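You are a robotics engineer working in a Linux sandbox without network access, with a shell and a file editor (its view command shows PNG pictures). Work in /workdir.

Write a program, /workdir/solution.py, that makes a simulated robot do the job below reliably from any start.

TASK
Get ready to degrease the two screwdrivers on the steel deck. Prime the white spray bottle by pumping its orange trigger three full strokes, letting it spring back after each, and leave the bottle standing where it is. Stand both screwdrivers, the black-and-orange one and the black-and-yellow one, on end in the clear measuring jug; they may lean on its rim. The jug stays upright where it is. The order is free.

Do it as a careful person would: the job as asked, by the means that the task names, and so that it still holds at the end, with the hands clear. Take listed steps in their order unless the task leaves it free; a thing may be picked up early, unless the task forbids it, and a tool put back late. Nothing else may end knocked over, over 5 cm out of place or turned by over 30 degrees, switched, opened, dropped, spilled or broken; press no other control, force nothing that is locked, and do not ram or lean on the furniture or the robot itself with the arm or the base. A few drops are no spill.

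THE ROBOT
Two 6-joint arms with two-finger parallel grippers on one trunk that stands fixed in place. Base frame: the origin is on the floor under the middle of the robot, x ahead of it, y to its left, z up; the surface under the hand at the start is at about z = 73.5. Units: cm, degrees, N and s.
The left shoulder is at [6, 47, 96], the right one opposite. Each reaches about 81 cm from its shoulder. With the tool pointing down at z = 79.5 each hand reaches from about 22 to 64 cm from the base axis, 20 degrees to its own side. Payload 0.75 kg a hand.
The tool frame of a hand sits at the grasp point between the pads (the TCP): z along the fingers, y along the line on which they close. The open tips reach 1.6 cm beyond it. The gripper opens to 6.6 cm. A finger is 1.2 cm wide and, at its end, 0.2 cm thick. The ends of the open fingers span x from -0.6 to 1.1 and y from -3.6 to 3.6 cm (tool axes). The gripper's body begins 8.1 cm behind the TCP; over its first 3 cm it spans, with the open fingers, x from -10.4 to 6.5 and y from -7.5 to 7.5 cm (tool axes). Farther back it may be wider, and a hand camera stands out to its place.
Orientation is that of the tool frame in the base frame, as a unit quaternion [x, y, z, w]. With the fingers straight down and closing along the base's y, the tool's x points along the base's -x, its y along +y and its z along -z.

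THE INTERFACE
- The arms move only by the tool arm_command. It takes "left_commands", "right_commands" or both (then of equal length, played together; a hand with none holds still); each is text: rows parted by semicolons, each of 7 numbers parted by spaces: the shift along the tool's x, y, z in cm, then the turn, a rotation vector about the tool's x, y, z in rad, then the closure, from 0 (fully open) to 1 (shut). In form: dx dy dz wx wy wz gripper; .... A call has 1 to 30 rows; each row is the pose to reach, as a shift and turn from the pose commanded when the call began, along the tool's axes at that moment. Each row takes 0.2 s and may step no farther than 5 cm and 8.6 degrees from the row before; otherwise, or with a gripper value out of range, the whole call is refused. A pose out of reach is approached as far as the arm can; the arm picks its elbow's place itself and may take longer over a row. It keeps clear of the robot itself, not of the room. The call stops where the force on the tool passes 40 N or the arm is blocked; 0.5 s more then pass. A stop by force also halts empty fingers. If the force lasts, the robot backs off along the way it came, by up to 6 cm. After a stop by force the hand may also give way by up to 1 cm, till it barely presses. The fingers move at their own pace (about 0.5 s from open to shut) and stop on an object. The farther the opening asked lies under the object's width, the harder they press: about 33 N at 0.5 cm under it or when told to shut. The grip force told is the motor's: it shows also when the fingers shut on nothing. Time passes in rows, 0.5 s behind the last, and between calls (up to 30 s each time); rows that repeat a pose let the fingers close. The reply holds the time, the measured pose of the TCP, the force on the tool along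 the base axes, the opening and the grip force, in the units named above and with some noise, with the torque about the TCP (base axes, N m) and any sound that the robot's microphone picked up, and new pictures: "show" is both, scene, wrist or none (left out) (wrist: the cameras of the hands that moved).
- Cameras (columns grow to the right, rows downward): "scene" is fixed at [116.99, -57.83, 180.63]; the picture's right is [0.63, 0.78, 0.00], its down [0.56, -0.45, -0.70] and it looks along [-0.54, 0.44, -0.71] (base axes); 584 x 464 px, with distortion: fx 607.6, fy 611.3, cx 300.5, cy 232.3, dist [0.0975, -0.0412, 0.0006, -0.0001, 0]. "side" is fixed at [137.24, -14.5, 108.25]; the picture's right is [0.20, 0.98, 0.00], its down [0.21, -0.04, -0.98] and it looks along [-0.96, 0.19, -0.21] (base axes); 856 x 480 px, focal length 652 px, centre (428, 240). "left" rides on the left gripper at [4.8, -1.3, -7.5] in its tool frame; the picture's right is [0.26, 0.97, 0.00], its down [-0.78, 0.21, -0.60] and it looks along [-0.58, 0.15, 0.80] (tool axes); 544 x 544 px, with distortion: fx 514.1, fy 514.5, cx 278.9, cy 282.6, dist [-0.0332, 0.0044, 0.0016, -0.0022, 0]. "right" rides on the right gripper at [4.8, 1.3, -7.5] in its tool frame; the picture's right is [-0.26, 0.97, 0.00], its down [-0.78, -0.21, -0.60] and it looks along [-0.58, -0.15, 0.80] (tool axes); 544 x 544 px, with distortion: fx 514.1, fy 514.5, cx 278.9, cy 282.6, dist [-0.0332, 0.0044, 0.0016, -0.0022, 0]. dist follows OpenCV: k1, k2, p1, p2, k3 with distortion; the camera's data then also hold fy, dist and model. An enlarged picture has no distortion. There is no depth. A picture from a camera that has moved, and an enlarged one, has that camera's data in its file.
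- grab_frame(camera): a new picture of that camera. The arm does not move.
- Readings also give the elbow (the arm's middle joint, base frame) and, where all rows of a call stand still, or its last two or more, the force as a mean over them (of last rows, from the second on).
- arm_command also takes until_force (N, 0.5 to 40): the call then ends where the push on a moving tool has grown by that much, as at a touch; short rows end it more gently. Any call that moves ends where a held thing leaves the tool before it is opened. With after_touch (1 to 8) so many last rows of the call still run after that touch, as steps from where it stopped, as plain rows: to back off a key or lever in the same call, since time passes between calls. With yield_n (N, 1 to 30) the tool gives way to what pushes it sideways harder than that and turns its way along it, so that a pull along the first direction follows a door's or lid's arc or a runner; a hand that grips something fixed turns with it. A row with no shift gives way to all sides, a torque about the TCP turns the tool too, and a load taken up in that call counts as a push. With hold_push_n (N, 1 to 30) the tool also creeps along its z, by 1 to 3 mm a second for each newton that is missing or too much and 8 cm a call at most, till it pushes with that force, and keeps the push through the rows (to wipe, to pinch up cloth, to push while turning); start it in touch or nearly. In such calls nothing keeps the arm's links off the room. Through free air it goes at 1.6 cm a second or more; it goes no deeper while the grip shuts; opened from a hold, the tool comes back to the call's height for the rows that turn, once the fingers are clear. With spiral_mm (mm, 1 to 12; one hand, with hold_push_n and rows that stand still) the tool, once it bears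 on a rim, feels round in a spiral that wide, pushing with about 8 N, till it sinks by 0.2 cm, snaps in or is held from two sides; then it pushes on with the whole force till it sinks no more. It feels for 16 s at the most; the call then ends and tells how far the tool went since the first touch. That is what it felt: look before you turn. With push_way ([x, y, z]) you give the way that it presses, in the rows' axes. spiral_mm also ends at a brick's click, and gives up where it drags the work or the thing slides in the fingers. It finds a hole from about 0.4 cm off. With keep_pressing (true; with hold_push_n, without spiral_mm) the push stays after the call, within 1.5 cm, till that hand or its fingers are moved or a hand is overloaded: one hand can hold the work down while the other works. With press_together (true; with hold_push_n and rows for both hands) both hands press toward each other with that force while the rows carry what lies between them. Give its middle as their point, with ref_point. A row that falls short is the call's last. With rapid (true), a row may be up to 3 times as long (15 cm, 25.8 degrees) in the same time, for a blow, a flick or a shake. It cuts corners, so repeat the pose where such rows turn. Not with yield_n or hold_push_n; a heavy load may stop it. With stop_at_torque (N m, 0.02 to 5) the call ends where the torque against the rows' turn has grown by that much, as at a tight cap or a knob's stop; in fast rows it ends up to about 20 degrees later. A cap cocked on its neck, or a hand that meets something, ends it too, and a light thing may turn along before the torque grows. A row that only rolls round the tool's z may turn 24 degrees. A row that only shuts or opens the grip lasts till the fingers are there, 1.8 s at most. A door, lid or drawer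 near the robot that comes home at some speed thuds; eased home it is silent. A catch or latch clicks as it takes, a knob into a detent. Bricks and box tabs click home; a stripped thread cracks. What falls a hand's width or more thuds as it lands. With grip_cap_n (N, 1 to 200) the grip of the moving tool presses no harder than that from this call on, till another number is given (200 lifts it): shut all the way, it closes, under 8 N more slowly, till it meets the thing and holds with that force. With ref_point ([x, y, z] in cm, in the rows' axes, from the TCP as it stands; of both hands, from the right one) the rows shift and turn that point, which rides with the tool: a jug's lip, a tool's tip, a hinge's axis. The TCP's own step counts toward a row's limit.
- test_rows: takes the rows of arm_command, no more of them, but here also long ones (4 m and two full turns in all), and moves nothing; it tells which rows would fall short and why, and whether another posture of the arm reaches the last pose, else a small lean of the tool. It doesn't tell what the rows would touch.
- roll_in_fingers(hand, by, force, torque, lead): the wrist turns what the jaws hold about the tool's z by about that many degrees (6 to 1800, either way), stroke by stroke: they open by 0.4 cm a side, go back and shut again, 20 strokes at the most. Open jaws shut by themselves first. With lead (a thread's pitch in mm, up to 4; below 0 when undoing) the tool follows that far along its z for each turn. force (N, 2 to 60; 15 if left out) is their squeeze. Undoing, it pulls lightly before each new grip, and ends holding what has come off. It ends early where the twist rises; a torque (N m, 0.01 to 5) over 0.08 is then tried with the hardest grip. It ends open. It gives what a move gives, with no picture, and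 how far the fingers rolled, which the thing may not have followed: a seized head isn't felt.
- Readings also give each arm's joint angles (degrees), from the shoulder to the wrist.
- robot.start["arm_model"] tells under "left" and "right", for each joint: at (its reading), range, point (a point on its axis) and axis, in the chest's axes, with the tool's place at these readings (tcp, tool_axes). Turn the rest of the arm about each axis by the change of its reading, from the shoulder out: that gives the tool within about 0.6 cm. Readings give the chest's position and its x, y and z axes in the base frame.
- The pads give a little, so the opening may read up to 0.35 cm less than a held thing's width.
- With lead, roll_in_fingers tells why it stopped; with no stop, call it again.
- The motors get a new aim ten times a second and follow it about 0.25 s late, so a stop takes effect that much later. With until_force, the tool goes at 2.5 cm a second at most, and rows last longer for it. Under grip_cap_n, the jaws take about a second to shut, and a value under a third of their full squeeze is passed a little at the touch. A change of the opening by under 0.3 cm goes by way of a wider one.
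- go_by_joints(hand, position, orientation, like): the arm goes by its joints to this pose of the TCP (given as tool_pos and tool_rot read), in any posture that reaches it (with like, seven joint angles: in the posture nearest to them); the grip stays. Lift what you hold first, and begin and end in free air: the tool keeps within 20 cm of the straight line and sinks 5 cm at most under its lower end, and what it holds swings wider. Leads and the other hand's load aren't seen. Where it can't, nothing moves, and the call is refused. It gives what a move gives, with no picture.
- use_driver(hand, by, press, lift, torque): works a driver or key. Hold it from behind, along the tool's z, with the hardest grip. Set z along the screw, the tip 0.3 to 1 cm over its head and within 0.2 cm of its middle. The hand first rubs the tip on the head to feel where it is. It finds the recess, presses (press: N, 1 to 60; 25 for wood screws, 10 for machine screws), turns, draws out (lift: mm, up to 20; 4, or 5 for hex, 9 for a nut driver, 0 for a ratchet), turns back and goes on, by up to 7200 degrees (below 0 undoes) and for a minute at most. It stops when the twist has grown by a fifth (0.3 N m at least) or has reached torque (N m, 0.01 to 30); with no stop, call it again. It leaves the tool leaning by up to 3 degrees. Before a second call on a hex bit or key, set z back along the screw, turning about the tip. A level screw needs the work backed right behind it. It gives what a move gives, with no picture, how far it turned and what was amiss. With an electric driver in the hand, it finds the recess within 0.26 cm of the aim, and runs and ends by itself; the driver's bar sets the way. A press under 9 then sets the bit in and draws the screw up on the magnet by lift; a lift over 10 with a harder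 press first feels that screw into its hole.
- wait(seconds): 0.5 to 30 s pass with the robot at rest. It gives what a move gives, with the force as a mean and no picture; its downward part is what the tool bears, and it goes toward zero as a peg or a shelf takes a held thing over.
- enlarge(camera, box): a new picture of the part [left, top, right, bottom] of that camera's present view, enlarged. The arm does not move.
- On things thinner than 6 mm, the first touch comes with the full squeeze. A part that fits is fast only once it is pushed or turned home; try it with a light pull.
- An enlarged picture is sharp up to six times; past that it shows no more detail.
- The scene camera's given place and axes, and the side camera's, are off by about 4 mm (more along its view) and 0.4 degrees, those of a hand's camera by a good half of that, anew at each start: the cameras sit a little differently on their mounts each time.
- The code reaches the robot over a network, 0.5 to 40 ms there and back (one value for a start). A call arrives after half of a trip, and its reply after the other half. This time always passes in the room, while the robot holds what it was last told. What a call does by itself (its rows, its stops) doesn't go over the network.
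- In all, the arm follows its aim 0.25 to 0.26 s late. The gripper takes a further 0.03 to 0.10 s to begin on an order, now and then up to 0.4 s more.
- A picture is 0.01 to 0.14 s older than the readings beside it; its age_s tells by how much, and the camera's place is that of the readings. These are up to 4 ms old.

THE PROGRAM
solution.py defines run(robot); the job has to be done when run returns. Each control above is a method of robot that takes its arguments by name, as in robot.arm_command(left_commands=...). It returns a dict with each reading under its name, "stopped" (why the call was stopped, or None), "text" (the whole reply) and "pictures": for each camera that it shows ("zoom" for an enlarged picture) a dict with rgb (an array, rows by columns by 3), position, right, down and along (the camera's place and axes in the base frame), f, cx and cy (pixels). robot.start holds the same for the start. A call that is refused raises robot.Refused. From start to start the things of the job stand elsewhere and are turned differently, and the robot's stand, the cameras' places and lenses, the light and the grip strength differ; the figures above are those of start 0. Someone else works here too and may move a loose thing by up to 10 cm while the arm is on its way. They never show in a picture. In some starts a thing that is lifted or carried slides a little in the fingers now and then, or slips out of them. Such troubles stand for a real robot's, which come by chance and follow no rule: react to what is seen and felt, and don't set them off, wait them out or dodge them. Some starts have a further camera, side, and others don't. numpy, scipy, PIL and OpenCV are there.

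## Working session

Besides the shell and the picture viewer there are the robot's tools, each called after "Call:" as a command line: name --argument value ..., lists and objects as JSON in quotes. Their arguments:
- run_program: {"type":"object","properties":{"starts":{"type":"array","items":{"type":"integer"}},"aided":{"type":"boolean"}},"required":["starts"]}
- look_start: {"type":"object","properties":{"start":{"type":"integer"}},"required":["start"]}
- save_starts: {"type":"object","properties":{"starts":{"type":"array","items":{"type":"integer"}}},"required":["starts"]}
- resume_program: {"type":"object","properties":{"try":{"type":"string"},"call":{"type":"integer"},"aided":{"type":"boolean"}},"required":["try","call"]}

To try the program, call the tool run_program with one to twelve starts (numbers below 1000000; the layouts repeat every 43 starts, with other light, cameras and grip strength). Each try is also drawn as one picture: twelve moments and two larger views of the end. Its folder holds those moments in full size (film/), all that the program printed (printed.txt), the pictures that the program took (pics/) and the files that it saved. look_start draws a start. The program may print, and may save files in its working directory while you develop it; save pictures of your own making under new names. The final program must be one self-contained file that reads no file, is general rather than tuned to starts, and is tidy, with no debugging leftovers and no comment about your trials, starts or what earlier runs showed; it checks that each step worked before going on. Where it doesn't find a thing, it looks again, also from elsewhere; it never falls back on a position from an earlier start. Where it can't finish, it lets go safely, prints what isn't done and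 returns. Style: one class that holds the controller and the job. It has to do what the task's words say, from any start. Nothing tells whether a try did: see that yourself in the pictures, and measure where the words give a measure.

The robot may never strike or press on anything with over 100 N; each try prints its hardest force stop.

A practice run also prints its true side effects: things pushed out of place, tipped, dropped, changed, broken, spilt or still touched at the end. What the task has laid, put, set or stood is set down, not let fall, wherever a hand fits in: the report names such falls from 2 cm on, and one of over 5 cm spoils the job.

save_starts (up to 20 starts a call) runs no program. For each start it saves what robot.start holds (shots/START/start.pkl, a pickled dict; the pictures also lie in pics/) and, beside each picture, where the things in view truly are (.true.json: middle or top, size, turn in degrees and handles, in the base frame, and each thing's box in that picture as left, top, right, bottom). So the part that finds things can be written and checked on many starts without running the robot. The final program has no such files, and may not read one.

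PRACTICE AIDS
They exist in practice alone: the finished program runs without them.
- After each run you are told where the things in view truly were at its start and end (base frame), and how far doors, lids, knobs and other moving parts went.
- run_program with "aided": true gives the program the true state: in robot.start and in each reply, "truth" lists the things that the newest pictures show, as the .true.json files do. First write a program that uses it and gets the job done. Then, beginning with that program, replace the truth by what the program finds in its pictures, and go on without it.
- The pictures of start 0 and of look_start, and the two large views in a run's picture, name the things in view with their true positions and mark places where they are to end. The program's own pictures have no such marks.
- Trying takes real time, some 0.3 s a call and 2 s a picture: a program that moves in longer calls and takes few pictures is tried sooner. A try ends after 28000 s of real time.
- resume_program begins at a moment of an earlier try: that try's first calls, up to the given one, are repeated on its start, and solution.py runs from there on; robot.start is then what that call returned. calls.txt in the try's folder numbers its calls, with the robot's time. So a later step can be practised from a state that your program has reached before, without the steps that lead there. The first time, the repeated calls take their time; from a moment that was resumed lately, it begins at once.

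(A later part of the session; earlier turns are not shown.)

```bash
cd /workdir && cat src/d_arm.py
```

```text
# ---------------------------------------------------------------- arms

HANDS = ('left', 'right')
SIDE = {'left': 1, 'right': -1}
SHOULDER = {hand: np.array([6.0, 47 * SIDE[hand], 96]) for hand in HANDS}
READING_SIGN = {'left': np.array([-1, 1, 1, -1, 1, -1]), 'right': np.ones(6)}
UPPER_ARM, FOREARM, HAND_LENGTH, WIDEST = np.array([5.955, 0, 30]), 30.0, 19.98, 6.6
# The joints' ranges, less the straight elbow and the straight wrist, near which the tool is hard to steer.
LOWEST, HIGHEST = rad([[-175, -104, 20, -175, 10, -175], [175, 70, 172, 175, 126, 175]])
# About how far the hand's farthest part moves for each radian of a joint.
LEVER = np.array([50, 45, 38, 20, 24, 14])


def links(hand, joints):
    """The poses of the elbow, the wrist and the tool."""
    angle = np.moveaxis(np.asarray(joints, float), -1, 0)
    elbow = pose(SHOULDER[hand]) @ turned(Z, angle[0]) @ turned(Y, angle[1]) @ pose(UPPER_ARM)
    wrist = elbow @ turned(Y, angle[2]) @ pose(FOREARM * Z)
    return elbow, wrist, wrist @ turned(Z, angle[3]) @ turned(Y, angle[4]) @ turned(Z, angle[5]) @ pose(HAND_LENGTH * Z)


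def joints_for(hand, frames):
    """The joint angles for tool poses. A pose out of reach gets a straight elbow, which is out of range."""
    x, y, z = np.moveaxis(frames[..., :3, 3] - HAND_LENGTH * frames[..., :3, 2] - SHOULDER[hand], -1, 0)
    upper, crank = np.linalg.norm(UPPER_ARM), np.arctan2(UPPER_ARM[0], UPPER_ARM[2])
    bend = np.arccos(np.clip((x * x + y * y + z * z - upper ** 2 - FOREARM ** 2) / (2 * upper * FOREARM), -1, 1))
    swing = np.arctan2(y, x)
    lift = np.arctan2(np.hypot(x, y), z) - np.arctan2(FOREARM * np.sin(bend), upper + FOREARM * np.cos(bend)) - crank
    rest = turned(Y, -lift - bend - crank) @ turned(Z, -swing) @ frames
    return np.stack([swing, lift, bend + crank, np.arctan2(rest[..., 1, 2], rest[..., 0, 2]),
                     np.arccos(np.clip(rest[..., 2, 2], -1, 1)), np.arctan2(rest[..., 2, 1], -rest[..., 2, 0])], -1)


def leeway(joints):
    """How far the nearest joint is from the end of its range. The wrist also has to stay in front of the shoulder's
    upright axis, round which the arm would whirl."""
    lift, bend = joints[..., 1], joints[..., 2]
    ahead = UPPER_ARM[0] * np.cos(lift) + UPPER_ARM[2] * np.sin(lift) + FOREARM * np.sin(lift + bend)
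    return np.minimum(np.minimum(joints - LOWEST, HIGHEST - joints).min(-1), (ahead - 10) / 25)


def sweep(corners, step):
    """Joint angles along straight legs through the corners, about step (cm) apart."""
    legs = [np.linspace(first, second, int(np.linalg.norm((second - first) * LEVER) / step) + 2)[1:]
            for first, second in zip(corners, corners[1:])]
    return np.vstack([corners[0]] + legs)


def finger_balls(opening):
    """Balls (x, y, z, radius) in the tool frame that fill the fingers."""
    one = [(0.33, 0.15, 1.1, 0.55), (0.2, 0.45, 0, 0.9), (0.1, 0.85, -1.4, 1.25), (0.7, 1.3, -3, 1.25),
           (-0.7, 1.3, -3, 1.25), (1.4, 1.6, -5, 1.5), (-1.4, 1.6, -5, 1.5), (0, 1.6, -6.5, 1.9)]
    return np.array([(x, side * (y + opening / 2), z, radius) for x, y, z, radius in one for side in (1, -1)])


def hand_balls(hand):
    """The same for the rest of the hand: rail, plate, camera, motor housing, body and wrist."""
    return np.array([(0, y, -8.5, 2.3) for y in (-6, -3, 0, 3, 6)]
                    + [(x, y, -8.5, 1.8) for x in (-2.2, 2.2) for y in (-3.5, 0, 3.5)]
                    + [(5.3, -1.3 * SIDE[hand], -8.4, 2.0), (3.5, 0, -10.5, 2.0), (-5.5, 0, -11.3, 2.7)]
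                    + [(x, y, -11.3, 2.5) for x in (-7, -9.2) for y in (-1, 1)]
                    + [(-0.5, 0, z, 3.6) for z in (-12, -15, -18, -21)])


def driver_balls(name, in_hand):
    """The same for a screwdriver that has this pose in the tool frame."""
    stations = np.array([(x, 1.7) for x in (-3.2, -1.5, 0.3, 2)] + [(x, 1.4) for x in (3.5, 4.8)]
                        + [(x, 0.4) for x in np.linspace(6.5, REACH[name] - 0.4, 7)])
    return np.column_stack([place(in_hand, np.outer(stations[:, 0], X)), stations[:, 1]])


def arm_balls(hand, joints, carried):
    """The centres, in the base frame, and the radii of the balls that the tool carries and those of the arm."""
    elbow, _, tool = links(hand, joints)
    upper = SHOULDER[hand] + np.linspace(0.2, 1, 5)[:, None] * (elbow[..., None, :3, 3] - SHOULDER[hand])
    lower = place(elbow @ turned(Y, np.asarray(joints)[..., 2]), np.outer(np.linspace(5, 26, 6), Z))
    return (np.concatenate([place(tool, carried[:, :3]), lower, upper], -2),
            np.concatenate([carried[:, 3], np.full(6, 3.8), np.full(5, 5.0)]))


def clearance(centres, radii, tree, floor=DECK, most=6.0):
    """For each set of balls, its least distance from the points in the tree, the deck, the robot's own stand
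    and the post at the deck's left end."""
    x, y, z = np.moveaxis(centres, -1, 0)
    room = np.minimum.reduce([z - floor, np.maximum(x - 19, z - 88), np.maximum(30 - x, 66 - y), np.hypot(x, y) - 6,
                              tree.query(centres, distance_upper_bound=most + radii.max())[0]])
    return np.minimum((room - radii).min(-1), most)


def blocked_view(eye, points, centres, radii):
    """For each set of balls and its points, the share of the points that the balls hide from the eye."""
    rays = points - eye
    length = np.linalg.norm(rays, axis=-1)[..., None]
    along = (rays / length) @ np.swapaxes(centres - eye, -1, -2)
    aside = ((centres - eye) ** 2).sum(-1)[..., None, :] - along ** 2
    return ((aside < radii ** 2) & (along < length)).any(-1).mean(-1)


def grip_on(way, tilt, roll, station, opening):
    """The tool's pose in the frame of a lying screwdriver, with the fingertips just above the deck.

    The tool's x points to the tip (way 1) or the butt (way -1), and the fingers lean toward the tip by tilt.
    """
    grip = pose(turn=roll * X) @ pose(turn=(np.pi - tilt) * Y) @ pose(turn=(way > 0) * np.pi * Z)
    tips = place(grip, np.vstack([points for _, points in finger_shape(opening)]))
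    rise = max(0.55 - 1.52 - tips[:, 2].min(), 0) / grip[2, 2]
    return shifted(grip, station * X + rise * grip[:3, 2])


# ---------------------------------------------------------------- planning

HOVER = JUG_HEIGHT + 3.0
RELEASE_OPENING = 5.2


def route(hand, start, goal, carried, tree):
    """Corners, as joint angles, of a short way that keeps clear of things; None if there is none."""
    def judge(corners):
        path = sweep(corners, 2.5)
        room, spare = clearance(*arm_balls(hand, path, carried), tree), leeway(path)
        if room.min() < min(2.0, room[0] - 0.3, room[-1] - 0.3) or spare.min() < min(0, spare[0], spare[-1]):
            return np.inf
        length = np.linalg.norm(np.diff(path, axis=0) * LEVER, axis=1).sum()
        return length + 4 * (np.maximum(4.5 - room, 0) ** 2).sum()

    def raised(joints):
        tool = links(hand, joints)[2]
        inward = (SHOULDER[hand] - tool[:3, 3]) * (0.15, 0.15, 0)
        found = joints_for(hand, np.array([shifted(tool, k * inward + up * Z) for k in (0, 1) for up in (8, 18)]))
        found = joints + wrap(found - joints)
        return [[]] + [[via] for via in found[leeway(found) > 0]]

    ways = [[start] + first + last + [goal] for first in raised(start) for last in raised(goal)]
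    costs = [judge(way) for way in ways]
    chance = np.random.default_rng(0)
    for attempt in range(400):
        if attempt >= 60 and min(costs) < np.inf:
            break
        way = ways[np.argmin(costs)] if min(costs) < np.inf else ways[chance.integers(len(ways))]
        if len(way) < 5:
            leg = chance.integers(1, len(way))
            via = way[leg - 1] + chance.uniform(0.2, 0.8) * (way[leg] - way[leg - 1])
            via = via + chance.uniform(0.1, 0.6) * chance.normal((0, -0.5, -0.3, 0, 0, 0), (1, 0.7, 0.7, 1.5, 1, 1.5))
            ways.append(way[:leg] + [np.clip(via, LOWEST + 0.05, HIGHEST - 0.05)] + way[leg:])
            costs.append(judge(ways[-1]) + 3 * (len(way) - 1))
    return ways[np.argmin(costs)] if min(costs) < np.inf else None


def rate_poses(hand, tools, carried, tree):
    """For each sequence of tool poses: the joints' least leeway and the hand's least clearance."""
    joints = joints_for(hand, tools)
    spare = np.where(np.abs(np.diff(joints, axis=-2)).max((-1, -2)) < 1.5, leeway(joints).min(-1), -1)
    room = np.full(len(tools), -9.0)
    if (spare > 0).any():
        room[spare > 0] = clearance(*arm_balls(hand, joints[spare > 0], carried), tree, DECK - 2.5).min(-1)
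    return spare, room


def grasp_stops(grip):
    """The tool's poses on the way to a grip: from where the camera sees all of the handle, to the grip itself."""
    look = 7 if grip[0, 0] > 0 else 4
    return np.array([grip @ pose(offset) for offset in ((look, 0, -12), (1, 0, -5), (0, 0, -2.5), (0, 0, 0))])


def grasp_options(hand, lying, tree):
    """Grips on a lying screwdriver that the hand can reach, each as (merit, grip, opening)."""
    options = []
    for opening in (WIDEST, 5.4):
        kinds = list(itertools.product((-1, 1), rad([-15, 0, 15, 28, 40]), rad([0, -10, 10]), (-1.8, -0.6)))
        grips = np.array([grip_on(*kind, opening) for kind in kinds])
        tools = lying @ np.array([grasp_stops(grip) for grip in grips])
        spare, room = rate_poses(hand, tools, np.vstack([finger_balls(opening), hand_balls(hand)]), tree)
        body = hand_balls(hand)
        room = np.minimum(room, (place(tools[:, -1], body[:, :3])[..., 2] - body[:, 3]).min(-1) - DECK)
        for (way, tilt, roll, station), grip, slack, free in zip(kinds, grips, spare, room):
            if slack > rad(3) and free > 0.3:
                merit = (1.5 * min(free, 2.5) + min(slack / rad(20), 1) - 3 * abs(roll) - 1.5 * abs(tilt - rad(10))
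                         - 0.6 * way - 0.3 * (station + 1.8) + 0.4 * (opening - WIDEST))
                options.append((merit, grip, opening))
    return options


def stand_option(hand, name, in_hand, jug, tree, neighbour, eye):
    """The best way to stand a held screwdriver in the jug, as (merit, tip, side, spin), or None.

    in_hand is its pose in the tool frame, neighbour a tree of what is in the jug, eye a camera that should see both.
    """
    leans = [(place(pose(turn=side * Z), (along, across, 0))[:2], side) for side in rad(np.arange(0, 360, 30))
             for along, across in ((-1.0, 0), (-0.3, 1.5), (-0.3, -1.5))]
    spins = rad(np.arange(0, 360, 15))
    stands = np.array([standing(name, jug, tip, side, 0.5) for tip, side in leans])
    own = driver_balls(name, np.eye(4))
    apart = np.full(len(stands), 2.5)
    if neighbour is not None:
        for up in np.arange(0, HOVER, 1.5):
            distance = neighbour.query(place(shifted(stands, up * Z), own[:, :3]))[0]
            apart = np.minimum(apart, (distance - own[:, 3]).min(-1))
    drivers = (stands[:, None] @ turned(X, spins)).reshape(-1, 4, 4)
    tool = drivers @ inverse(in_hand)
    tools = np.stack([shifted(tool, up * Z) for up in (HOVER, 9, 4, 0)]
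                     + [shifted(tool @ pose(-back * Z), 0.4 * back * Z) for back in (3, 7)], 1)
    carried = np.vstack([finger_balls(RELEASE_OPENING), hand_balls(hand)])
    spare, room = rate_poses(hand, tools, carried, tree)
    good = np.flatnonzero((spare > rad(3)) & (room > 0.3))
    if not len(good):
        return None
    arm = arm_balls(hand, joints_for(hand, tools[good, 0]), carried)
    hidden = blocked_view(eye, place(shifted(drivers[good], HOVER * Z), np.outer((-4, 3.5, 5, 9, 14), X)), *arm)
    covered = blocked_view(eye, place(jug, lathe([(0, JUG_FOOT), (JUG_HEIGHT, JUG_RIM)], sides=8)), *arm)
    lean = good // len(spins)
    merit = (1.5 * np.minimum(room[good], 2.5) + np.minimum(spare[good] / rad(20), 1) + 1.2 * apart[lean]
             - 2.5 * hidden - 3 * ramp(covered, 0.4, 1) - 0.2 * (lean % 3 > 0))
    best = good[merit.argmax()]
    return (merit.max(), *leans[best // len(spins)], spins[best % len(spins)])


def lay_options(hand, name, in_hand, tree):
    """Free places on the deck where the hand can lay the screwdriver that it holds, the roomiest first."""
    spots = np.array([resting(name, x, y, yaw) for x in (39, 45, 51, 57) for y in range(-48, 36, 7)
                      for yaw in rad(np.arange(0, 360, 30))])
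    spots = spots[np.abs(place(spots, REACH[name] * X[None])[:, 0, 0] - 49) < 15]
    tool = spots @ inverse(in_hand)
    tools = np.stack([shifted(tool, 8 * Z), tool, tool @ pose(-5 * Z)], 1)
    carried = np.vstack([finger_balls(RELEASE_OPENING), hand_balls(hand), driver_balls(name, in_hand)])
    spare, room = rate_poses(hand, tools, carried, tree)
    own = driver_balls(name, np.eye(4))
    apart = np.minimum(tree.query(place(spots, own[:, :3]))[0].min(-1), 10)
    good = np.flatnonzero((spare > rad(5)) & (room > 1) & (apart > 4))
    return spots[good[np.argsort(-apart[good] - 5 * np.minimum(spare[good], 0.4))]]
```

```bash
cd /workdir && cat src/c_vision.py
```

```text
# ---------------------------------------------------------------- pictures

KEY = {'orange screwdriver': 'orange', 'yellow screwdriver': 'yellow', 'jug': 'pale blue', 'bottle': 'orange',
       'tape measure': 'dark'}
ANCHOR = {'orange screwdriver': 4.5 * X, 'yellow screwdriver': 4.5 * X, 'jug': 7 * Z, 'bottle': 21.9 * Z,
          'tape measure': 3.3 * Z}
WARM = ('orange', 'yellow')
# The scores from which a sighting counts: found afresh, and followed from a known pose.
SURE, LIKELY = 0.68, 0.55


def ramp(value, zero, one):
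    return np.clip((value - zero) / (one - zero), 0, 1)


def camera_of(picture):
    """A pinhole view: the camera's pose, its lens and the picture without distortion."""
    frame = pose(picture['position'])
    frame[:3, :3] = Rotation.from_matrix(np.array([picture[k] for k in ('right', 'down', 'along')]).T).as_matrix()
    lens = np.array([[picture['f'], 0, picture['cx']], [0, picture.get('fy', picture['f']), picture['cy']], Z])
    rgb = np.ascontiguousarray(picture['rgb'], np.float32)
    seen = np.ones(rgb.shape[:2], np.float32)
    if picture.get('dist') is not None:
        rgb, seen = (cv2.undistort(image, lens, np.asarray(picture['dist'], float)) for image in (rgb, seen))
    return {'pose': frame, 'lens': lens, 'rgb': rgb, 'seen': seen > 0.99}


def project(view, points):
    """Pixels and depths of points."""
    local = (np.asarray(points, float) - view['pose'][:3, 3]) @ view['pose'][:3, :3]
    return (local @ view['lens'].T)[..., :2] / np.maximum(local[..., 2:], 0.2), local[..., 2]


def pick(image, pixels, outside=0):
    """The image's values at the nearest pixels."""
    column, row = np.moveaxis(np.rint(np.clip(pixels, -1, 1e5)).astype(np.int32), -1, 0)
    height, width = image.shape[:2]
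    inside = (column >= 0) & (column < width) & (row >= 0) & (row < height)
    return np.where(inside, image[row.clip(0, height - 1), column.clip(0, width - 1)], outside)


def deck_colour(view):
    """The colour in which this camera shows the bare deck."""
    pixels, depth = project(view, np.stack(np.broadcast_arrays(*np.ogrid[30:66, -55:75], DECK), -1).reshape(-1, 3))
    pixels = pixels[(depth > 5) & (pick(view['seen'], pixels) > 0)]
    colours = np.stack([pick(view['rgb'][..., k], pixels) for k in range(3)], -1)
    if len(colours) < 50:
        colours = view['rgb'].reshape(-1, 3)
    light = colours.mean(1)
    bright = light > 0.6 * np.percentile(light, 75)
    return np.median(colours[bright] / light[bright, None], 0) * np.median(light[bright])


def classify(view, grey):
    """Adds a map for each colour to the view, and the smooth images in which edges are sought."""
    red, green, blue = np.moveaxis(cv2.GaussianBlur(view['rgb'], (0, 0), 0.8) / grey.astype(np.float32), -1, 0)
    light = (red + green + blue) / 3
    warmth = (red - blue) / (red + blue + 0.1)
    hue = (red - green) / np.maximum(red - blue, 1e-3)
    vivid = ramp(warmth, 0.18, 0.3) * ramp(light, 0.08, 0.16)
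    deep_blue = ramp(warmth, -0.22, -0.3) * ramp(light, 0.1, 0.2)
    view['maps'] = {
        'orange': vivid * ramp(hue, 0.38, 0.48) * ramp(hue, 0.95, 0.85),
        'yellow': vivid * ramp(hue, 0.44, 0.34),
        'pale blue': ramp(warmth, -0.05, -0.1) * ramp(warmth, -0.3, -0.24) * ramp(light, 0.3, 0.5),
        'deep blue': deep_blue,
        'dark': np.maximum(ramp(light, 0.7, 0.5) * (1 - vivid), deep_blue),
        'white': ramp(light, 1.1, 1.4) * ramp(np.abs(warmth), 0.2, 0.1)}
    view['edges'] = {'warm': red - blue, 'light': 0.5 * np.log(light + 0.15)}
    return view


def draw(view, shape, frame):
    """Which part shows at each pixel (-1 for none), and each part's outline as indices of its points."""
    parts = np.full(view['seen'].shape, -1, np.int16)
    placed = [place(frame, points) for _, points in shape]
    outlines = {}
    for k in np.argsort([-np.linalg.norm(points.mean(0) - view['pose'][:3, 3]) for points in placed]):
        pixels, depth = project(view, placed[k])
        front = np.flatnonzero(depth > 0.5)
        if len(front) >= 3:
            hull = front[cv2.convexHull(pixels[front].astype(np.float32), returnPoints=False).ravel()]
            cv2.fillConvexPoly(parts, np.rint(pixels[hull] * 8).astype(np.int32), int(k), shift=3)
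            if len(front) == len(depth):
                outlines[k] = hull
    return parts, outlines


def mask(view, shape, frame):
    """Leaves out what this shape covers in the view."""
    view['seen'] &= cv2.dilate((draw(view, shape, frame)[0] >= 0).astype(np.uint8), np.ones((7, 7))) == 0


def uncovered(view):
    """The view without what may stand before the jug or in it: the arms and the screwdrivers."""
    maps = view['maps']
    cover = (np.maximum.reduce([maps['dark'], maps['orange'], maps['yellow']]) > 0.5) & (maps['pale blue'] < 0.5)
    return dict(view, seen=view['seen'] & (cv2.dilate(cover.astype(np.uint8), np.ones((3, 3))) == 0))


def contour(view, shape, frame, colours, count=260):
    """Points on the visible borders of these colours: (point, outward normal, inner colour, outer colour)."""
    parts, outlines = draw(view, shape, frame)
    names = np.array([str(colour) for colour, _ in shape] + ['ground'])
    found = [np.zeros((0, 3))], [np.zeros((0, 2))], [names[:0]], [names[:0]]
    for k, hull in outlines.items():
        if names[k] not in colours:
            continue
        corners = shape[k][1][np.append(hull, hull[0])]
        pixels = project(view, place(frame, corners))[0]
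        sides = np.diff(pixels, axis=0)
        run = np.append(0, np.cumsum(np.linalg.norm(sides, axis=1)))
        at = np.arange(0.7, run[-1], max(2.0, run[-1] / 600))
        side = np.searchsorted(run, at) - 1
        share = ((at - run[side]) / (run[side + 1] - run[side]))[:, None]
        points = corners[side] * (1 - share) + corners[side + 1] * share
        spots = project(view, place(frame, points))[0]
        normals = sides[side] @ [[0, -1], [1, 0]] / (run[side + 1] - run[side])[:, None]
        outer = names[pick(parts, spots + 2.5 * normals, -1)]
        keep = (pick(parts, spots - 1.2 * normals, -1) == k) & (outer != names[k]) & (outer != 'None')
        for reach in (-4, 0, 4):
            keep &= pick(view['seen'], spots + reach * normals) > 0
        for store, values in zip(found, (points, normals, np.full(len(at), names[k]), outer)):
            store.append(values[keep])
    found = [np.concatenate(store) for store in found]
    return [values[::max(1, len(values) // count)] for values in found]


def edge_offsets(view, spots, normals, inner, outer, reach, by_region):
    """How far along each normal the picture's edge lies, and whether there is one."""
    steps = np.arange(-reach, reach + 1)
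    lines = spots[:, None] + steps[:, None] * normals[:, None]
    offsets, sure = np.zeros(len(spots)), np.zeros(len(spots), bool)
    for inside, outside in set(zip(inner, outer)):
        chosen = (inner == inside) & (outer == outside)
        if by_region:
            if inside not in view['maps']:
                continue
            profile = (pick(view['maps'][inside], lines[chosen]) - 0.5) * pick(view['seen'], lines[chosen])
            total = np.cumsum(profile, 1)
            best = total.argmax(1)
            offsets[chosen] = steps[best] + 0.5
            sure[chosen] = (total.max(1) > 0.5) & (total.max(1) - total[:, -1] > 0.5)
            continue
        if inside in WARM or outside in WARM or inside == 'pale blue':
            image, sign = view['edges']['warm'], 1 if inside in WARM else -1
        else:
            image, sign = view['edges']['light'], 1 if inside == 'white' else -1
        profile = sign * map_coordinates(image, lines[chosen][..., ::-1].transpose(2, 0, 1), order=1, mode='nearest')
        fall = profile[:, :-2] - profile[:, 2:]
        best = (fall * np.exp(-0.5 * (steps[1:-1] / reach) ** 2))[:, 1:-1].argmax(1) + 1
        before, peak, after = (fall[np.arange(len(best)), best + k] for k in (-1, 0, 1))
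        offsets[chosen] = steps[best + 1] + np.clip((after - before) / (2 * (2 * peak - before - after) + 1e-9), -1, 1)
        sure[chosen] = (peak > 0.035) & (peak >= np.maximum(before, after))
    return offsets, sure


def fit(view, shape, build, spread, colours, first):
    """Fits the pose build(numbers) to the picture's edges. The numbers are expected within spread of zero.

    Edges are first sought up to so many pixels away. Gives the numbers and the share of the outline on an edge.
    """
    spread = np.asarray(spread, float)
    numbers, share = np.zeros(len(spread)), 0.0
    for reach in [int(np.clip(k * first, 7, 45)) for k in (1, 0.7, 0.45, 0.25)] + [6, 5, 4, 4]:
        points, normals, inner, outer = contour(view, shape, build(numbers), colours)
        if len(points) < 10:
            return numbers, 0.0
        spots = project(view, place(build(numbers), points))[0]
        offsets, sure = edge_offsets(view, spots, normals, inner, outer, reach, reach > 6)
        slopes = np.stack([((project(view, place(build(numbers + 1e-3 * nudge), points))[0] - spots) * normals).sum(1)
                           for nudge in np.diag(spread)], 1) * 1e3
        step, noise = np.zeros(len(spread)), max(1.2, reach / 4)
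        for _ in range(5):
            weights = sure / (1 + ((offsets - slopes @ step) / noise) ** 2) / (2.5 * noise) ** 2
            step = np.linalg.solve(slopes.T @ (weights[:, None] * slopes) + np.eye(len(spread)),
                                   slopes.T @ (weights * offsets) - numbers / spread)
        numbers = numbers + step * spread
        share = float(np.mean(sure & (np.abs(offsets - slopes @ step) < 3)))
    return numbers, share


def agreement(view, shape, frame, key):
    """How well the picture shows the shape's key colour at this pose (1 at best), and the share of it in view."""
    parts = draw(view, shape, frame)[0]
    keyed, dark, label = (np.isin(parts, [k for k, (colour, _) in enumerate(shape) if colour == wanted])
                          for wanted in (key, 'dark', 'label'))
    own = keyed & view['seen']
    if own.sum() < 12:
        return 0.0, 0.0
    width = 2 * max(2, int(0.12 * np.sqrt(own.sum()))) + 1
    around = (cv2.dilate(own.astype(np.uint8), np.ones((width, width))) > 0) & ~keyed & ~label & view['seen']
    score = view['maps'][key][own].mean() - 0.7 * view['maps'][key][around].sum() / max(around.sum(), 1)
    if (dark & view['seen']).any():
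        score = min(score, view['maps']['dark'][dark & view['seen']].mean() + 0.2)
    if key == 'dark':
        score *= ramp(view['maps']['deep blue'][own].mean(), 0.005, 0.03)
    points = np.vstack([(corners + corners.mean(0)) / 2 for colour, corners in shape if colour == key])
    pixels, depth = project(view, place(frame, points))
    return float(score), float(np.mean((depth > 1) & (pick(view['seen'], pixels) > 0)))


def match(view, name, build, spread, search, shape=None):
    """Fits a thing within search (cm) of build(0). A sighting holds its pose, the numbers, a score and the share
    of it that is in view."""
    shape, key = shape or SHAPES[name], KEY[name]
    depth = project(view, place(build(np.zeros(len(spread))), ANCHOR[name]))[1]
    colours = (key, 'dark', 'steel') if name in DRIVERS else (key,)
    numbers, share = fit(view, shape, build, spread, colours, search * view['lens'][0, 0] / max(depth, 1))
    fill, shown = agreement(view, shape, build(numbers), key)
    return {'pose': build(numbers), 'numbers': numbers, 'score': min((fill + share) / 2, fill + 0.15), 'shown': shown}


def track(view, name, frame, shift, turn, shape=None):
    """Fits a thing that lies within about shift and turn of a pose. With no turn, it only slides on the deck."""
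    anchor = place(frame, ANCHOR[name])
    spread = [shift] * 3 + [turn] * 3 if turn else [shift] * 2 + [1e-6] * 4
    return match(view, name, lambda numbers: pose(anchor + numbers[:3], numbers[3:]) @ pose(-anchor) @ frame,
                 spread, 1.5 * shift, shape)


def probes(name):
    """Points of a thing with the colour that they show from any side, and a weight."""
    key = KEY[name]
    if name in DRIVERS:
        return ([((x, 0, 0), key, 1.0) for x in (-4.0, 3.9, 5.0)] + [((x, 0, 0), 'dark', 0.4) for x in (-2, 0, 2)]
                + [((x, 0, 0), key, -0.5) for x in (-6.5, -1.5, 1.5, 7.5)]
                + [((x, 0, 0), 'dark', 0.1) for x in (8, 10, 12, 14)]
                + [((x, y, 0), key, -0.2) for x in (-4, 4.5) for y in (-3, 3)])
    if name == 'jug':
        return [(point, key, 1.0) for point in lathe([(0.6, 4.2), (7, 4.8), (13.9, 5.4)], sides=12)]
    if name == 'bottle':
        return ([((x, 0, z), key, 1.0) for x, z in ((-5.2, 26), (-4.1, 20.8), (-4.2, 22.2), (-1, 21.9), (1, 21.9))]
                + [((x, 0, z), key, -0.7) for x, z in ((-1.5, 26), (2.5, 25.5), (0, 18), (0, 15), (-6.5, 21), (4, 20))]
                + [((x, 0, z), 'white', 0.2) for x, z in ((-2, 26.5), (1.5, 26.5), (0, 15), (-2, 12.5), (2, 12.5))])
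    return ([((x, y, z), key, 1.0) for x, z in ((-3, 0.6), (3, 0.6), (0, 6), (-2.5, 4.5), (2.5, 4.5)) for y in (-1, 1)]
            + [((x, y, z), key, -0.3) for x, y, z in lathe([(0, 6.5), (7.5, 5)], sides=6)])


def probe_scores(view, probe_list, frames):
    """For each pose, how well the probes match."""
    points, colours, weights = zip(*probe_list)
    pixels, depth = project(view, place(frames, points))
    known = (depth > 1) * pick(view['seen'], pixels)
    return sum(weight * known[:, k] * pick(view['maps'][colour], pixels[:, k])
               for k, (colour, weight) in enumerate(zip(colours, weights))) / sum(w for w in weights if w > 0)


def candidates(view, name, centre, reach, count=3):
    """The best distinct resting states (x, y, yaw) within reach (in x and y) of centre."""
    step = 0.7 if name == 'tape measure' else 0.5
    grid = np.stack(np.meshgrid(*(np.arange(c - r, c + r + step, step) for c, r in zip(centre, reach))), -1)
    grid = grid.reshape(-1, 2)
    height = place(resting(name, 0, 0, 0), ANCHOR[name])[2]
    pixels, depth = project(view, np.column_stack([grid, np.full(len(grid), height)]))
    seeds = view['maps'][KEY[name]] * view['seen']
    if name == 'tape measure':
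        width = int(7 * view['lens'][0, 0] / max(np.median(depth), 25)) + 1
        seeds = seeds * cv2.dilate(view['maps']['deep blue'], np.ones((width, width)))
    grid = grid[(depth > 1) & (pick(seeds, pixels) > 0.4)]
    if not len(grid):
        return []
    grid = grid[::1 + len(grid) // 3000]
    yaws = rad({'jug': [0], 'tape measure': range(0, 180, 15), 'bottle': range(0, 360, 10)}.get(name, range(0, 360, 6)))
    frames = np.repeat([resting(name, 0, 0, yaw) for yaw in yaws], len(grid), 0)
    frames[:, :2, 3] = np.tile(grid, (len(yaws), 1)) - (frames[:, :3, :3] @ ANCHOR[name])[:, :2]
    scores = probe_scores(view, probes(name), frames)
    states = np.column_stack([frames[:, :2, 3], np.repeat(yaws, len(grid))])
    found = []
    while len(found) < count and scores.max() > 0.3:
        best = states[scores.argmax()]
        alike = (np.linalg.norm(states[:, :2] - best[:2], axis=1) < 3) & (np.abs(wrap(states[:, 2] - best[2])) < 0.8)
        top = states[alike & (scores > scores.max() - 0.02)]
        found.append(np.append(top[:, :2].mean(0), best[2] + wrap(top[:, 2] - best[2]).mean()))
        scores[alike] = 0
    return found


def seek(view, name, frames, shape):
    """Fits a screwdriver that is off the deck, from the likeliest of these poses, whose height is about right."""
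    frames, key = np.array(frames), KEY[name]
    pixels, depth = project(view, place(frames, [points.mean(0) for colour, points in shape if colour == key]))
    blobs = cv2.GaussianBlur(view['maps'][key] * view['seen'], (0, 0), view['lens'][0, 0] / max(depth.mean(), 20))
    likely = frames[np.argsort(-pick(blobs, pixels).sum(1))[:40]]
    first = max(likely, key=lambda frame: agreement(view, shape, frame, key)[0])
    middle = first[:3, 3]
    return match(view, name, lambda numbers: pose(middle + numbers[:3], numbers[3:]) @ pose(-middle) @ first,
                 [1.5, 1.5, 0.5] + [rad(4)] * 3, 1.0, shape)


def sight_standing(view, name, jug):
    """The best sighting of the part of a screwdriver that stands out of the jug."""
    tips = [np.zeros(2)] + [point[:2] for point in lathe([(0, 2), (0, 4)], sides=8)]
    frames = [standing(name, jug, tip, side) for tip in tips for side in rad(np.arange(0, 360, 10))]
    top = [SHAPES[name][0], ('dark', lathe([(-2.95, 1.64), (-0.8, 1.66)], X, 0.96)),
           (None, lathe([(-0.8, 1.66), (3.4, 1.23)], X, 0.96))]
    return seek(view, name, frames, top)


def sight_rim(view, jug, turn):
    """The best sighting of the partly hidden jug near this pose; None if too little of its outline shows."""
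    view, body, found = uncovered(view), SHAPES['jug'][:1], []
    for shift in (0 * X, 3 * X, -3 * X, 3 * Y, -3 * Y):
        seen = track(view, 'jug', shifted(jug, shift), 1.2, turn, body)
        if len(contour(view, body, seen['pose'], (KEY['jug'],))[0]) > 45:
            found.append((seen['score'] - 0.02 * gap(jug, seen['pose'])[0], seen))
    return max(found, key=lambda pair: pair[0])[1] if found else None


def handle_evidence(view, frame):
    """For each of JUG_YAWS, how much of the jug's handle shows there (or is missing) beside its body."""
    body = cv2.dilate((draw(view, SHAPES['jug'][:1], frame)[0] >= 0).astype(np.uint8), np.ones((3, 3))) > 0
    points = [(7, 0, 13.1), (8.3, 0, 13.1)] + [(9.5, 0, z) for z in np.arange(4.0, 13)]
    pixels, depth = project(view, place(frame @ turned(Z, JUG_YAWS - heading(frame[:3, 0])), points))
    evidence = (view['maps']['pale blue'] - 0.25 * (1 - view['maps']['dark'])) * (view['seen'] & ~body)
    return (pick(evidence, pixels) * (depth > 1)).sum(1)


def sight(view, name, centre=(49, -8), reach=(25, 62)):
    """The best sighting of a resting thing in one view, or None. It also holds the state (x, y, yaw).

    A hand's camera may be higher or lower and tilted about the tool; the sighting's pose takes that in.
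    """
    best, pivot = None, view.get('pivot')
    view = uncovered(view) if name == 'jug' else view
    for state in candidates(view, name, centre, reach, 1 if name == 'jug' else 3):
        def build(numbers, state=state):
            frame = resting(name, *(state + numbers[:3]))
            if pivot is None:
                return frame
            return pose(pivot + numbers[3] * Z, np.append(numbers[4:], 0)) @ pose(-pivot) @ frame

        spread = [2, 2, 1e-6 if name == 'jug' else 0.2] + ([] if pivot is None else [1.0, rad(3), rad(3)])
        found = match(view, name, build, spread, 1.2, SHAPES['jug'][:1] if name == 'jug' else None)
        if best is None or found['score'] > best['score']:
            best = dict(found, state=state + found['numbers'][:3])
    if best and name == 'jug':
        best['handle'] = handle_evidence(view, best['pose'])
    return best


def counts(name, seen, shown):
    """Whether a sighting is good, with at least this share of the thing in view. Of the clear jug, less will do."""
    least = (LIKELY, min(shown, 0.5)) if name == 'jug' else (SURE, shown)
    return bool(seen) and seen['score'] > least[0] and seen['shown'] > least[1]
```

```bash
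cd /workdir && sed -n 1,350p src/e_job.py
```

```text
# ---------------------------------------------------------------- the job

# In the bottle's frame: where the tool stands between trigger and collar, and where the rear finger bears.
PUMP_POINT, COLLAR_BACK = np.array([-1.45, 0, 20.3]), np.array([1.63, 0, 21.2])
PUMP_APPROACH = [(7.5, 0, -14), (2.5, 0, -6.5), (-0.4, 0, -3.6), (-0.4, 0, -2.8), (-0.4, 0, 0)]
# How far a joint's aim has to lie from its angle before it moves down, and up. The shoulder's is for a long reach.
LEADS = rad([[-0.2, -2.3, -0.5, -0.2, -0.2, -0.2], [0.2, -0.1, 0.5, 0.2, 0.2, 0.2]])
# Where the hands stand to search the deck: hand, x, y and the heading in which its camera looks.
VANTAGES = [('right', 27, -45, 0), ('right', 27, -24, 0), ('right', 27, -8, 15), ('right', 47, -36, 90),
            ('right', 47, -26, -90), ('left', 27, 12, -15), ('left', 47, 36, -90), ('left', 27, 38, 0)]
PARKING = {hand: pose((27, 45 * SIDE[hand], 106), np.pi * Y) for hand in HANDS}
OTHER = dict(zip(HANDS, HANDS[::-1]))


class Job:
    """The controller for both arms, what is known about the deck, and the steps of the job."""

    def __init__(self, robot):
        self.robot = robot
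        self.reading = dict(robot.start)
        self.heard = ''
        first_views = {camera: camera_of(picture) for camera, picture in robot.start['pictures'].items()}
        self.scene = first_views['scene']
        self.greys = {camera: deck_colour(view) for camera, view in first_views.items()}
        # For each hand: the commanded pose and closure, what its joints' leads have learnt, its load as (name, pose
        # in the tool frame), the poses that take it back to free air, and the errors of its camera's place.
        self.aim = {hand: self.tool(hand) for hand in HANDS}
        self.closure = dict.fromkeys(HANDS, 0.0)
        self.trim = {hand: np.zeros_like(LEADS) for hand in HANDS}
        self.held = dict.fromkeys(HANDS)
        self.way_out = {hand: [] for hand in HANDS}
        self.mounts = {hand: [] for hand in HANDS}
        self.bias = {hand: np.zeros(3) for hand in HANDS}
        # The things' poses, where the scene camera last saw them, which of the poses are its own, and which things
        # its last picture showed.
        self.things, self.surveyed, self.anchors, self.in_view = {}, {}, set(), set()
        self.handle = np.zeros(len(JUG_YAWS))
        self.missing, self.lifted, self.in_jug = set(SHAPES), set(), set()
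        self.strokes = 0

    # ------------------------------------------------------------ readings and moves

    def call(self, control, **arguments):
        reply = getattr(self.robot, control)(**arguments)
        self.reading.update(reply)
        self.heard += str(reply.get('heard') or '')
        return reply

    def tool(self, hand):
        return pose(self.reading[hand + '_tool_pos'], Rotation.from_quat(self.reading[hand + '_tool_rot']).as_rotvec())

    def joints(self, hand):
        return joints_for(hand, self.tool(hand))

    def opening(self, hand):
        return self.reading[hand + '_opening']

    def carried(self, hand):
        """The balls that fill the hand and what it holds."""
        load = [driver_balls(*self.held[hand])] if self.held[hand] else []
        return np.vstack([finger_balls(self.opening(hand)), hand_balls(hand)] + load)

    def send(self, hand, aims, closures):
        """Plays tool poses and closures as rows. Gives the reason if the robot stopped on the way."""
        rows, last = [], self.aim[hand]
        for aim, closure in zip(aims, closures):
            distance, angle = gap(last, aim)
            count = int(max(distance / 4.6, angle / 0.14)) + 1
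            rows += [(step, closure) for step in between(last, aim, np.arange(1, count + 1) / count)]
            last = aim
        while rows:
            count = len(rows) if len(rows) <= 30 else min(30, len(rows) - 8)
            batch, rows = rows[:count], rows[count:]
            steps = [(inverse(self.aim[hand]) @ aim, closure) for aim, closure in batch]
            text = ';'.join(' '.join(f'{value:.5f}' for value in (*step[:3, 3], *turn_of(step), closure))
                            for step, closure in steps)
            reply = self.call('arm_command', **{hand + '_commands': text})
            self.aim[hand], self.closure[hand] = batch[-1]
            if reply['stopped']:
                self.aim[hand] = self.tool(hand)
                return reply['stopped']
            if 'out of reach' in reply['text']:
                self.give_up_move(hand)
        return None

    def give_up_move(self, hand):
        """Ends a move that the arm has not followed, and makes the tool's present pose the commanded one."""
        tool = self.tool(hand)
        like = np.insert(np.degrees(self.joints(hand)) * READING_SIGN[hand], 2, 0)
        self.call('go_by_joints', hand=hand, position=self.reading[hand + '_tool_pos'],
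                  orientation=self.reading[hand + '_tool_rot'], like=like.tolist())
        self.aim[hand] = tool
        raise RuntimeError(f'the {hand} arm did not get where it was sent')

    def follow(self, hand, path, closures=None, learn=False, may_stop=False):
        """Moves along joint angles. Each joint's aim leads it by what friction and sag take, which it may learn."""
        now = self.joints(hand)
        lead = wrap(joints_for(hand, self.aim[hand]) - now)
        aims = []
        for joints, tool in zip(path, links(hand, path)[2]):
            reach = np.clip((np.linalg.norm((tool[:3, 3] - SHOULDER[hand])[:2]) - 15) / 35, 0.15, 1.2)
            down, up = LEADS * (1, reach, 1, 1, 1, 1) + self.trim[hand]
            lead = np.clip(lead + 10 * (joints - now), np.minimum(down, up - 1e-3), up)
            aims.append(joints + lead)
            now = joints
        closures = [self.closure[hand]] * len(path) if closures is None else list(closures)
        stopped = self.send(hand, links(hand, aims + aims[-1:])[2], closures + closures[-1:])
        if stopped and not may_stop:
            raise RuntimeError(f'the {hand} arm was stopped: {stopped}')
        if not stopped and gap(self.tool(hand), links(hand, now)[2])[0] > 3:
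            self.give_up_move(hand)
        if learn and not stopped:
            miss = 0.7 * np.clip(wrap(now - self.joints(hand)), -0.012, 0.012)
            self.trim[hand] = np.clip(self.trim[hand] + miss * [lead <= down, lead >= up], -rad(1.5), rad(1.5))
        return stopped

    def line(self, hand, goals, pace):
        """Joint angles along straight lines from the tool through these poses, about pace (cm) apart."""
        frames, last = [], self.tool(hand)
        for goal in goals:
            distance, angle = gap(last, goal)
            count = int(max(distance, 25 * angle) / pace) + 1
            shares = np.arange(1.0, count + 1)
            if goal is goals[-1]:
                shares = np.append(shares[:-1], count - np.array([0.4, 0.1, 0]))
            frames.extend(between(last, goal, shares / count))
            last = goal
        path = joints_for(hand, np.array(frames))
        if leeway(path).min() < -rad(2) or np.abs(np.diff([self.joints(hand), *path], axis=0)).max() > 0.6:
            raise RuntimeError(f'the {hand} arm cannot follow a straight line there')
        return path

    def glide(self, hand, *goals, pace=1.5, within=np.inf):
        """Moves the tool in straight lines through these poses, and corrects it till it is within so much of the
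        last one along each of its axes."""
        self.follow(hand, self.line(hand, goals, pace), learn=pace <= 1.5)
        for _ in range(3):
            if np.all(np.abs((inverse(goals[-1]) @ self.tool(hand))[:3, 3]) < within):
                break
            self.follow(hand, self.line(hand, goals[-1:], pace), learn=True)

    def obstacles(self, hand, skip=None):
        """A tree of points on everything that this hand must not touch."""
        clouds = [place(frame, SKINS[name]) for name, frame in self.things.items() if name != skip]
        if 'jug' in self.things:
            yaws = JUG_YAWS[self.handle > self.handle.max() - 1.5]
            clouds.append(place(pose(self.things['jug'][:3, 3]) @ turned(Z, yaws), JUG_TRIM).reshape(-1, 3))
        if not {'bottle', 'jug'} <= set(self.things):
            clouds.append(np.mgrid[34:68:2, -60:42:2, DECK + 27:DECK + 28].reshape(3, -1).T)
        centres, radii = arm_balls(OTHER[hand], self.joints(OTHER[hand]), self.carried(OTHER[hand]))
        clouds.append((centres[:, None] + radii[:, None, None] * np.vstack([np.eye(3), -np.eye(3)])).reshape(-1, 3))
        return cKDTree(np.vstack(clouds))

    def back_out(self, hand):
        """Takes the tool out from among things, by the poses that were kept for that."""
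        way, self.way_out[hand] = self.way_out[hand], []
        if way:
            self.glide(hand, *way, pace=0.8)

    def travel(self, hand, goal):
        """Takes the tool to a pose on a way that keeps clear of things."""
        self.back_out(hand)
        corners = route(hand, self.joints(hand), joints_for(hand, goal), self.carried(hand), self.obstacles(hand))
        if corners is None:
            raise RuntimeError(f'the {hand} arm finds no free way')
        fine = sweep(corners, 0.25)
        tools = links(hand, fine)[2]
        turns = Rotation.from_matrix(np.swapaxes(tools[:-1, :3, :3], 1, 2) @ tools[1:, :3, :3]).magnitude()
        effort = np.maximum.reduce([np.linalg.norm(np.diff(tools[:, :3, 3], axis=0), axis=1) / 3.5, turns / 0.125,
                                    np.abs(np.diff(fine, axis=0)).max(1) / 0.16])
        run = np.append(0, np.cumsum(effort))
        speeds = np.ones(int(run[-1]) + 4)
        speeds[:2], speeds[-2:] = (0.3, 0.7), (0.6, 0.25)
        self.follow(hand, fine[np.searchsorted(run, np.cumsum(speeds) / speeds.sum() * run[-1]).clip(0, len(run) - 1)])

    def set_opening(self, hand, opening):
        self.send(hand, [self.aim[hand]] * 3, [1 - min(opening / WIDEST, 1)] * 3)

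    def park(self, hand):
        """Takes a hand out of the way, and opens it if it is empty."""
        if np.any(np.array(gap(self.tool(hand), PARKING[hand])) > (4, 0.5)):
            self.travel(hand, PARKING[hand])
        if self.closure[hand] > 0 and not self.held[hand]:
            self.set_opening(hand, WIDEST)

    def draw_back(self):
        """Takes both hands from where they start, which may be beside the post, to their parking places."""
        for hand in HANDS:
            tool = self.tool(hand)
            x, y, z = tool[:3, 3]
            stops = (x, min(y, 52), z), (min(x, 30), min(y, 52), max(z, 104)), PARKING[hand][:3, 3]
            self.glide(hand, *(shifted(tool, stop - tool[:3, 3]) for stop in stops), pace=3)

    # ------------------------------------------------------------ looking

    def scene_view(self, centre=None, radius=0.0):
        """A new view from the scene camera; with a centre, enlarged to so many cm around it. None if it is outside."""
        if centre is None:
            picture = self.call('grab_frame', camera='scene')['pictures']['scene']
        else:
            pixel, depth = project(self.scene, centre)
            half = radius * self.scene['lens'][0, 0] / max(depth, 20)
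            box = np.clip([pixel - half, pixel + half], 0, self.scene['seen'].shape[::-1])
            if (box[1] - box[0]).min() < 0.8 * half:
                return None
            picture = self.call('enlarge', camera='scene', box=[int(side) for side in box.ravel()])['pictures']['zoom']
        return classify(camera_of(picture), self.greys['scene'])

    def hand_view(self, hand):
        """A new view from a hand's camera, with the fingers masked. Open fingers tell how the camera is mounted."""
        view = classify(camera_of(self.call('grab_frame', camera=hand)['pictures'][hand]), self.greys[hand])
        tool, fingers = self.tool(hand), finger_shape(self.opening(hand))
        if self.opening(hand) > WIDEST - 0.2:
            shift, share = fit(view, fingers, lambda numbers: tool @ pose(numbers), [0.25] * 3, ('dark',), 30)
            if share > 0.6:
                self.mounts[hand].append(shift)
        if self.mounts[hand]:
            view['pose'] = shifted(view['pose'], -tool[:3, :3] @ np.median(self.mounts[hand], 0))
        view['pivot'] = tool[:3, 3]
        mask(view, fingers, tool)
        return view

    def note(self, name, frame, sighting=None):
        """Keeps where a thing was seen. Without a sighting on the deck, it is a screwdriver in the jug."""
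        if name == 'jug':
            stayed = name in self.things and not moved(name, self.things[name], frame, 3)
            self.handle = 0.7 * self.handle * stayed + sighting['handle']
            for inside in self.in_jug:
                self.things[inside] = shifted(self.things[inside], frame[:3, 3] - self.things[name][:3, 3])
        if sighting is None:
            self.in_jug.add(name)
        self.things[name] = frame
        self.missing.discard(name)
        self.anchors.discard(name)

    def forget(self, name):
        """Takes a thing as missing, to be looked for afresh. Its last pose is still kept clear of."""
        self.missing.add(name)
        self.in_jug.discard(name)
        self.surveyed.pop(name, None)

    def loose_things(self):
        held = [load[0] for load in self.held.values() if load]
        return [name for name in SHAPES if name not in self.in_jug and name not in held]

    def unaccounted(self):
        """The screwdrivers that have left the fingers and have not been seen since."""
        return [name for name in self.loose_things() if name in self.lifted & self.missing]

    def survey(self):
        """Looks at the deck with the scene camera. A sighting that repeats the last one tells nothing new."""
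        wide, self.in_view = self.scene_view(), set()
        for name in self.loose_things():
            rough = sight(wide, name)
            close = rough and rough['score'] > 0.1 and self.scene_view(place(rough['pose'], ANCHOR[name]), 17)
            fine = close and sight(close, name, rough['state'][:2], (12, 12))
            if not counts(name, fine, 0.8):
                continue
            self.in_view.add(name)
            if name not in self.surveyed or moved(name, self.surveyed[name], fine['pose'], 0.8):
                self.note(name, fine['pose'], fine)
                self.surveyed[name] = fine['pose']
                self.anchors.add(name)
        close = self.unaccounted() and self.scene_view(self.things['jug'][:3, 3] + JUG_HEIGHT * Z, 14)
        for name in self.unaccounted() if close else []:
            seen = sight_standing(close, name, self.things['jug'])
            if seen['score'] > LIKELY:
                self.note(name, seen['pose'])

    def look_from(self, hand, target=None):
        """Notes the things that a hand's camera sees, and gives their sightings in that arm's own terms.

        It overrules the scene camera about its target, and about things that the scene camera doesn't see now.
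        """
        view = self.hand_view(hand)
        sightings = {name: sight(view, name) for name in self.loose_things()}
        sightings = {name: seen for name, seen in sightings.items()
                     if counts(name, seen, 0.4 if name == target else 0.6)}
        frames = {name: resting(name, *seen['state']) for name, seen in sightings.items()}
        ranges = {name: gap(frame, self.tool(hand))[0] for name, frame in frames.items()}
        anchors = self.anchors - self.missing
        agreed = [name for name in sorted(ranges, key=ranges.get)
                  if name in anchors and not moved(name, self.things[name], frames[name], 3 + 0.06 * ranges[name])]
        if agreed:
            self.bias[hand] = self.things[agreed[0]][:3, 3] - frames[agreed[0]][:3, 3]
        for name, seen in sightings.items():
            if name not in agreed and (name == target or name not in anchors & self.in_view):
                self.note(name, shifted(frames[name], self.bias[hand]), seen)
                if name != target and name in anchors:
                    del self.surveyed[name]
        for name in self.unaccounted() if 'jug' in sightings else []:
            jug = sightings['jug']['pose']
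            seen = sight_standing(view, name, jug)
            if seen['score'] > LIKELY:
                self.note(name, shifted(seen['pose'], self.things['jug'][:3, 3] - jug[:3, 3]))
        return sightings

    def search(self, names):
        """Looks at the deck, and then from above with the hands' cameras while any of these things is missing."""
        for hand in HANDS if self.missing & set(names) else []:
            self.park(hand)
        self.survey()
        for hand, x, y, way in VANTAGES:
            if self.missing & set(names) and not self.held[hand]:
                self.park(OTHER[hand])
                self.travel(hand, pose((x, y, 106), rad(way) * Z) @ pose(turn=np.pi * Y))
                self.look_from(hand)

    def locate(self, *names):
        self.search(names)
        for name in self.missing & set(names):
            self.forget(name)
            raise RuntimeError(f'the {name} was not found')

    def approach(self, hand, name, stops, opening=WIDEST):
        """Takes the hand to the first of these poses in a thing's frame, and sees from there that the others can
        still be reached. Gives the thing's pose in that arm's own terms."""
        expected = self.things[name]
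        self.park(OTHER[hand])
        self.travel(hand, expected @ stops[0])
        self.survey()
        seen = self.look_from(hand, name).get(name)
        if seen is None and not moved(name, expected, self.things[name], 2):
            self.missing.add(name)
        if seen is None or moved(name, expected, seen['pose'], 5):
            raise RuntimeError(f'the {name} is not where it was')
        carried = np.vstack([finger_balls(opening), hand_balls(hand)])
        if rate_poses(hand, (self.things[name] @ stops)[None], carried, self.obstacles(hand, name))[1] < 0.2:
            raise RuntimeError(f'the way to the {name} is no longer free')
        self.way_out[hand] = [self.tool(hand)]
        return seen['pose']

    def follow_thing(self, hand, name, frame):
        """The pose of a thing that the hand's camera has just seen at about this one."""
        seen = track(self.hand_view(hand), name, frame, 0.8, rad(2))
        if seen['score'] < LIKELY:
            raise RuntimeError(f'the {name} was lost from sight')
        return seen['pose']

    # ------------------------------------------------------------ the bottle

    def plan_pumping(self):
        """The hand and its pose in the bottle's frame, with the trigger and the collar between the fingers."""
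        kinds = list(itertools.product((-1, 1), rad([0, 12, 24])))
        grips = np.array([pose(PUMP_POINT, way * np.pi / 2 * Z) @ pose(turn=(np.pi / 2 + pitch) * Y)
                          @ pose(turn=np.pi * Z) for way, pitch in kinds])
        tools = np.stack([self.things['bottle'] @ grips @ pose(offset) for offset in PUMP_APPROACH], 1)
        options = []
        for hand in HANDS:
            spare, room = rate_poses(hand, tools, self.carried(hand), self.obstacles(hand, 'bottle'))
```

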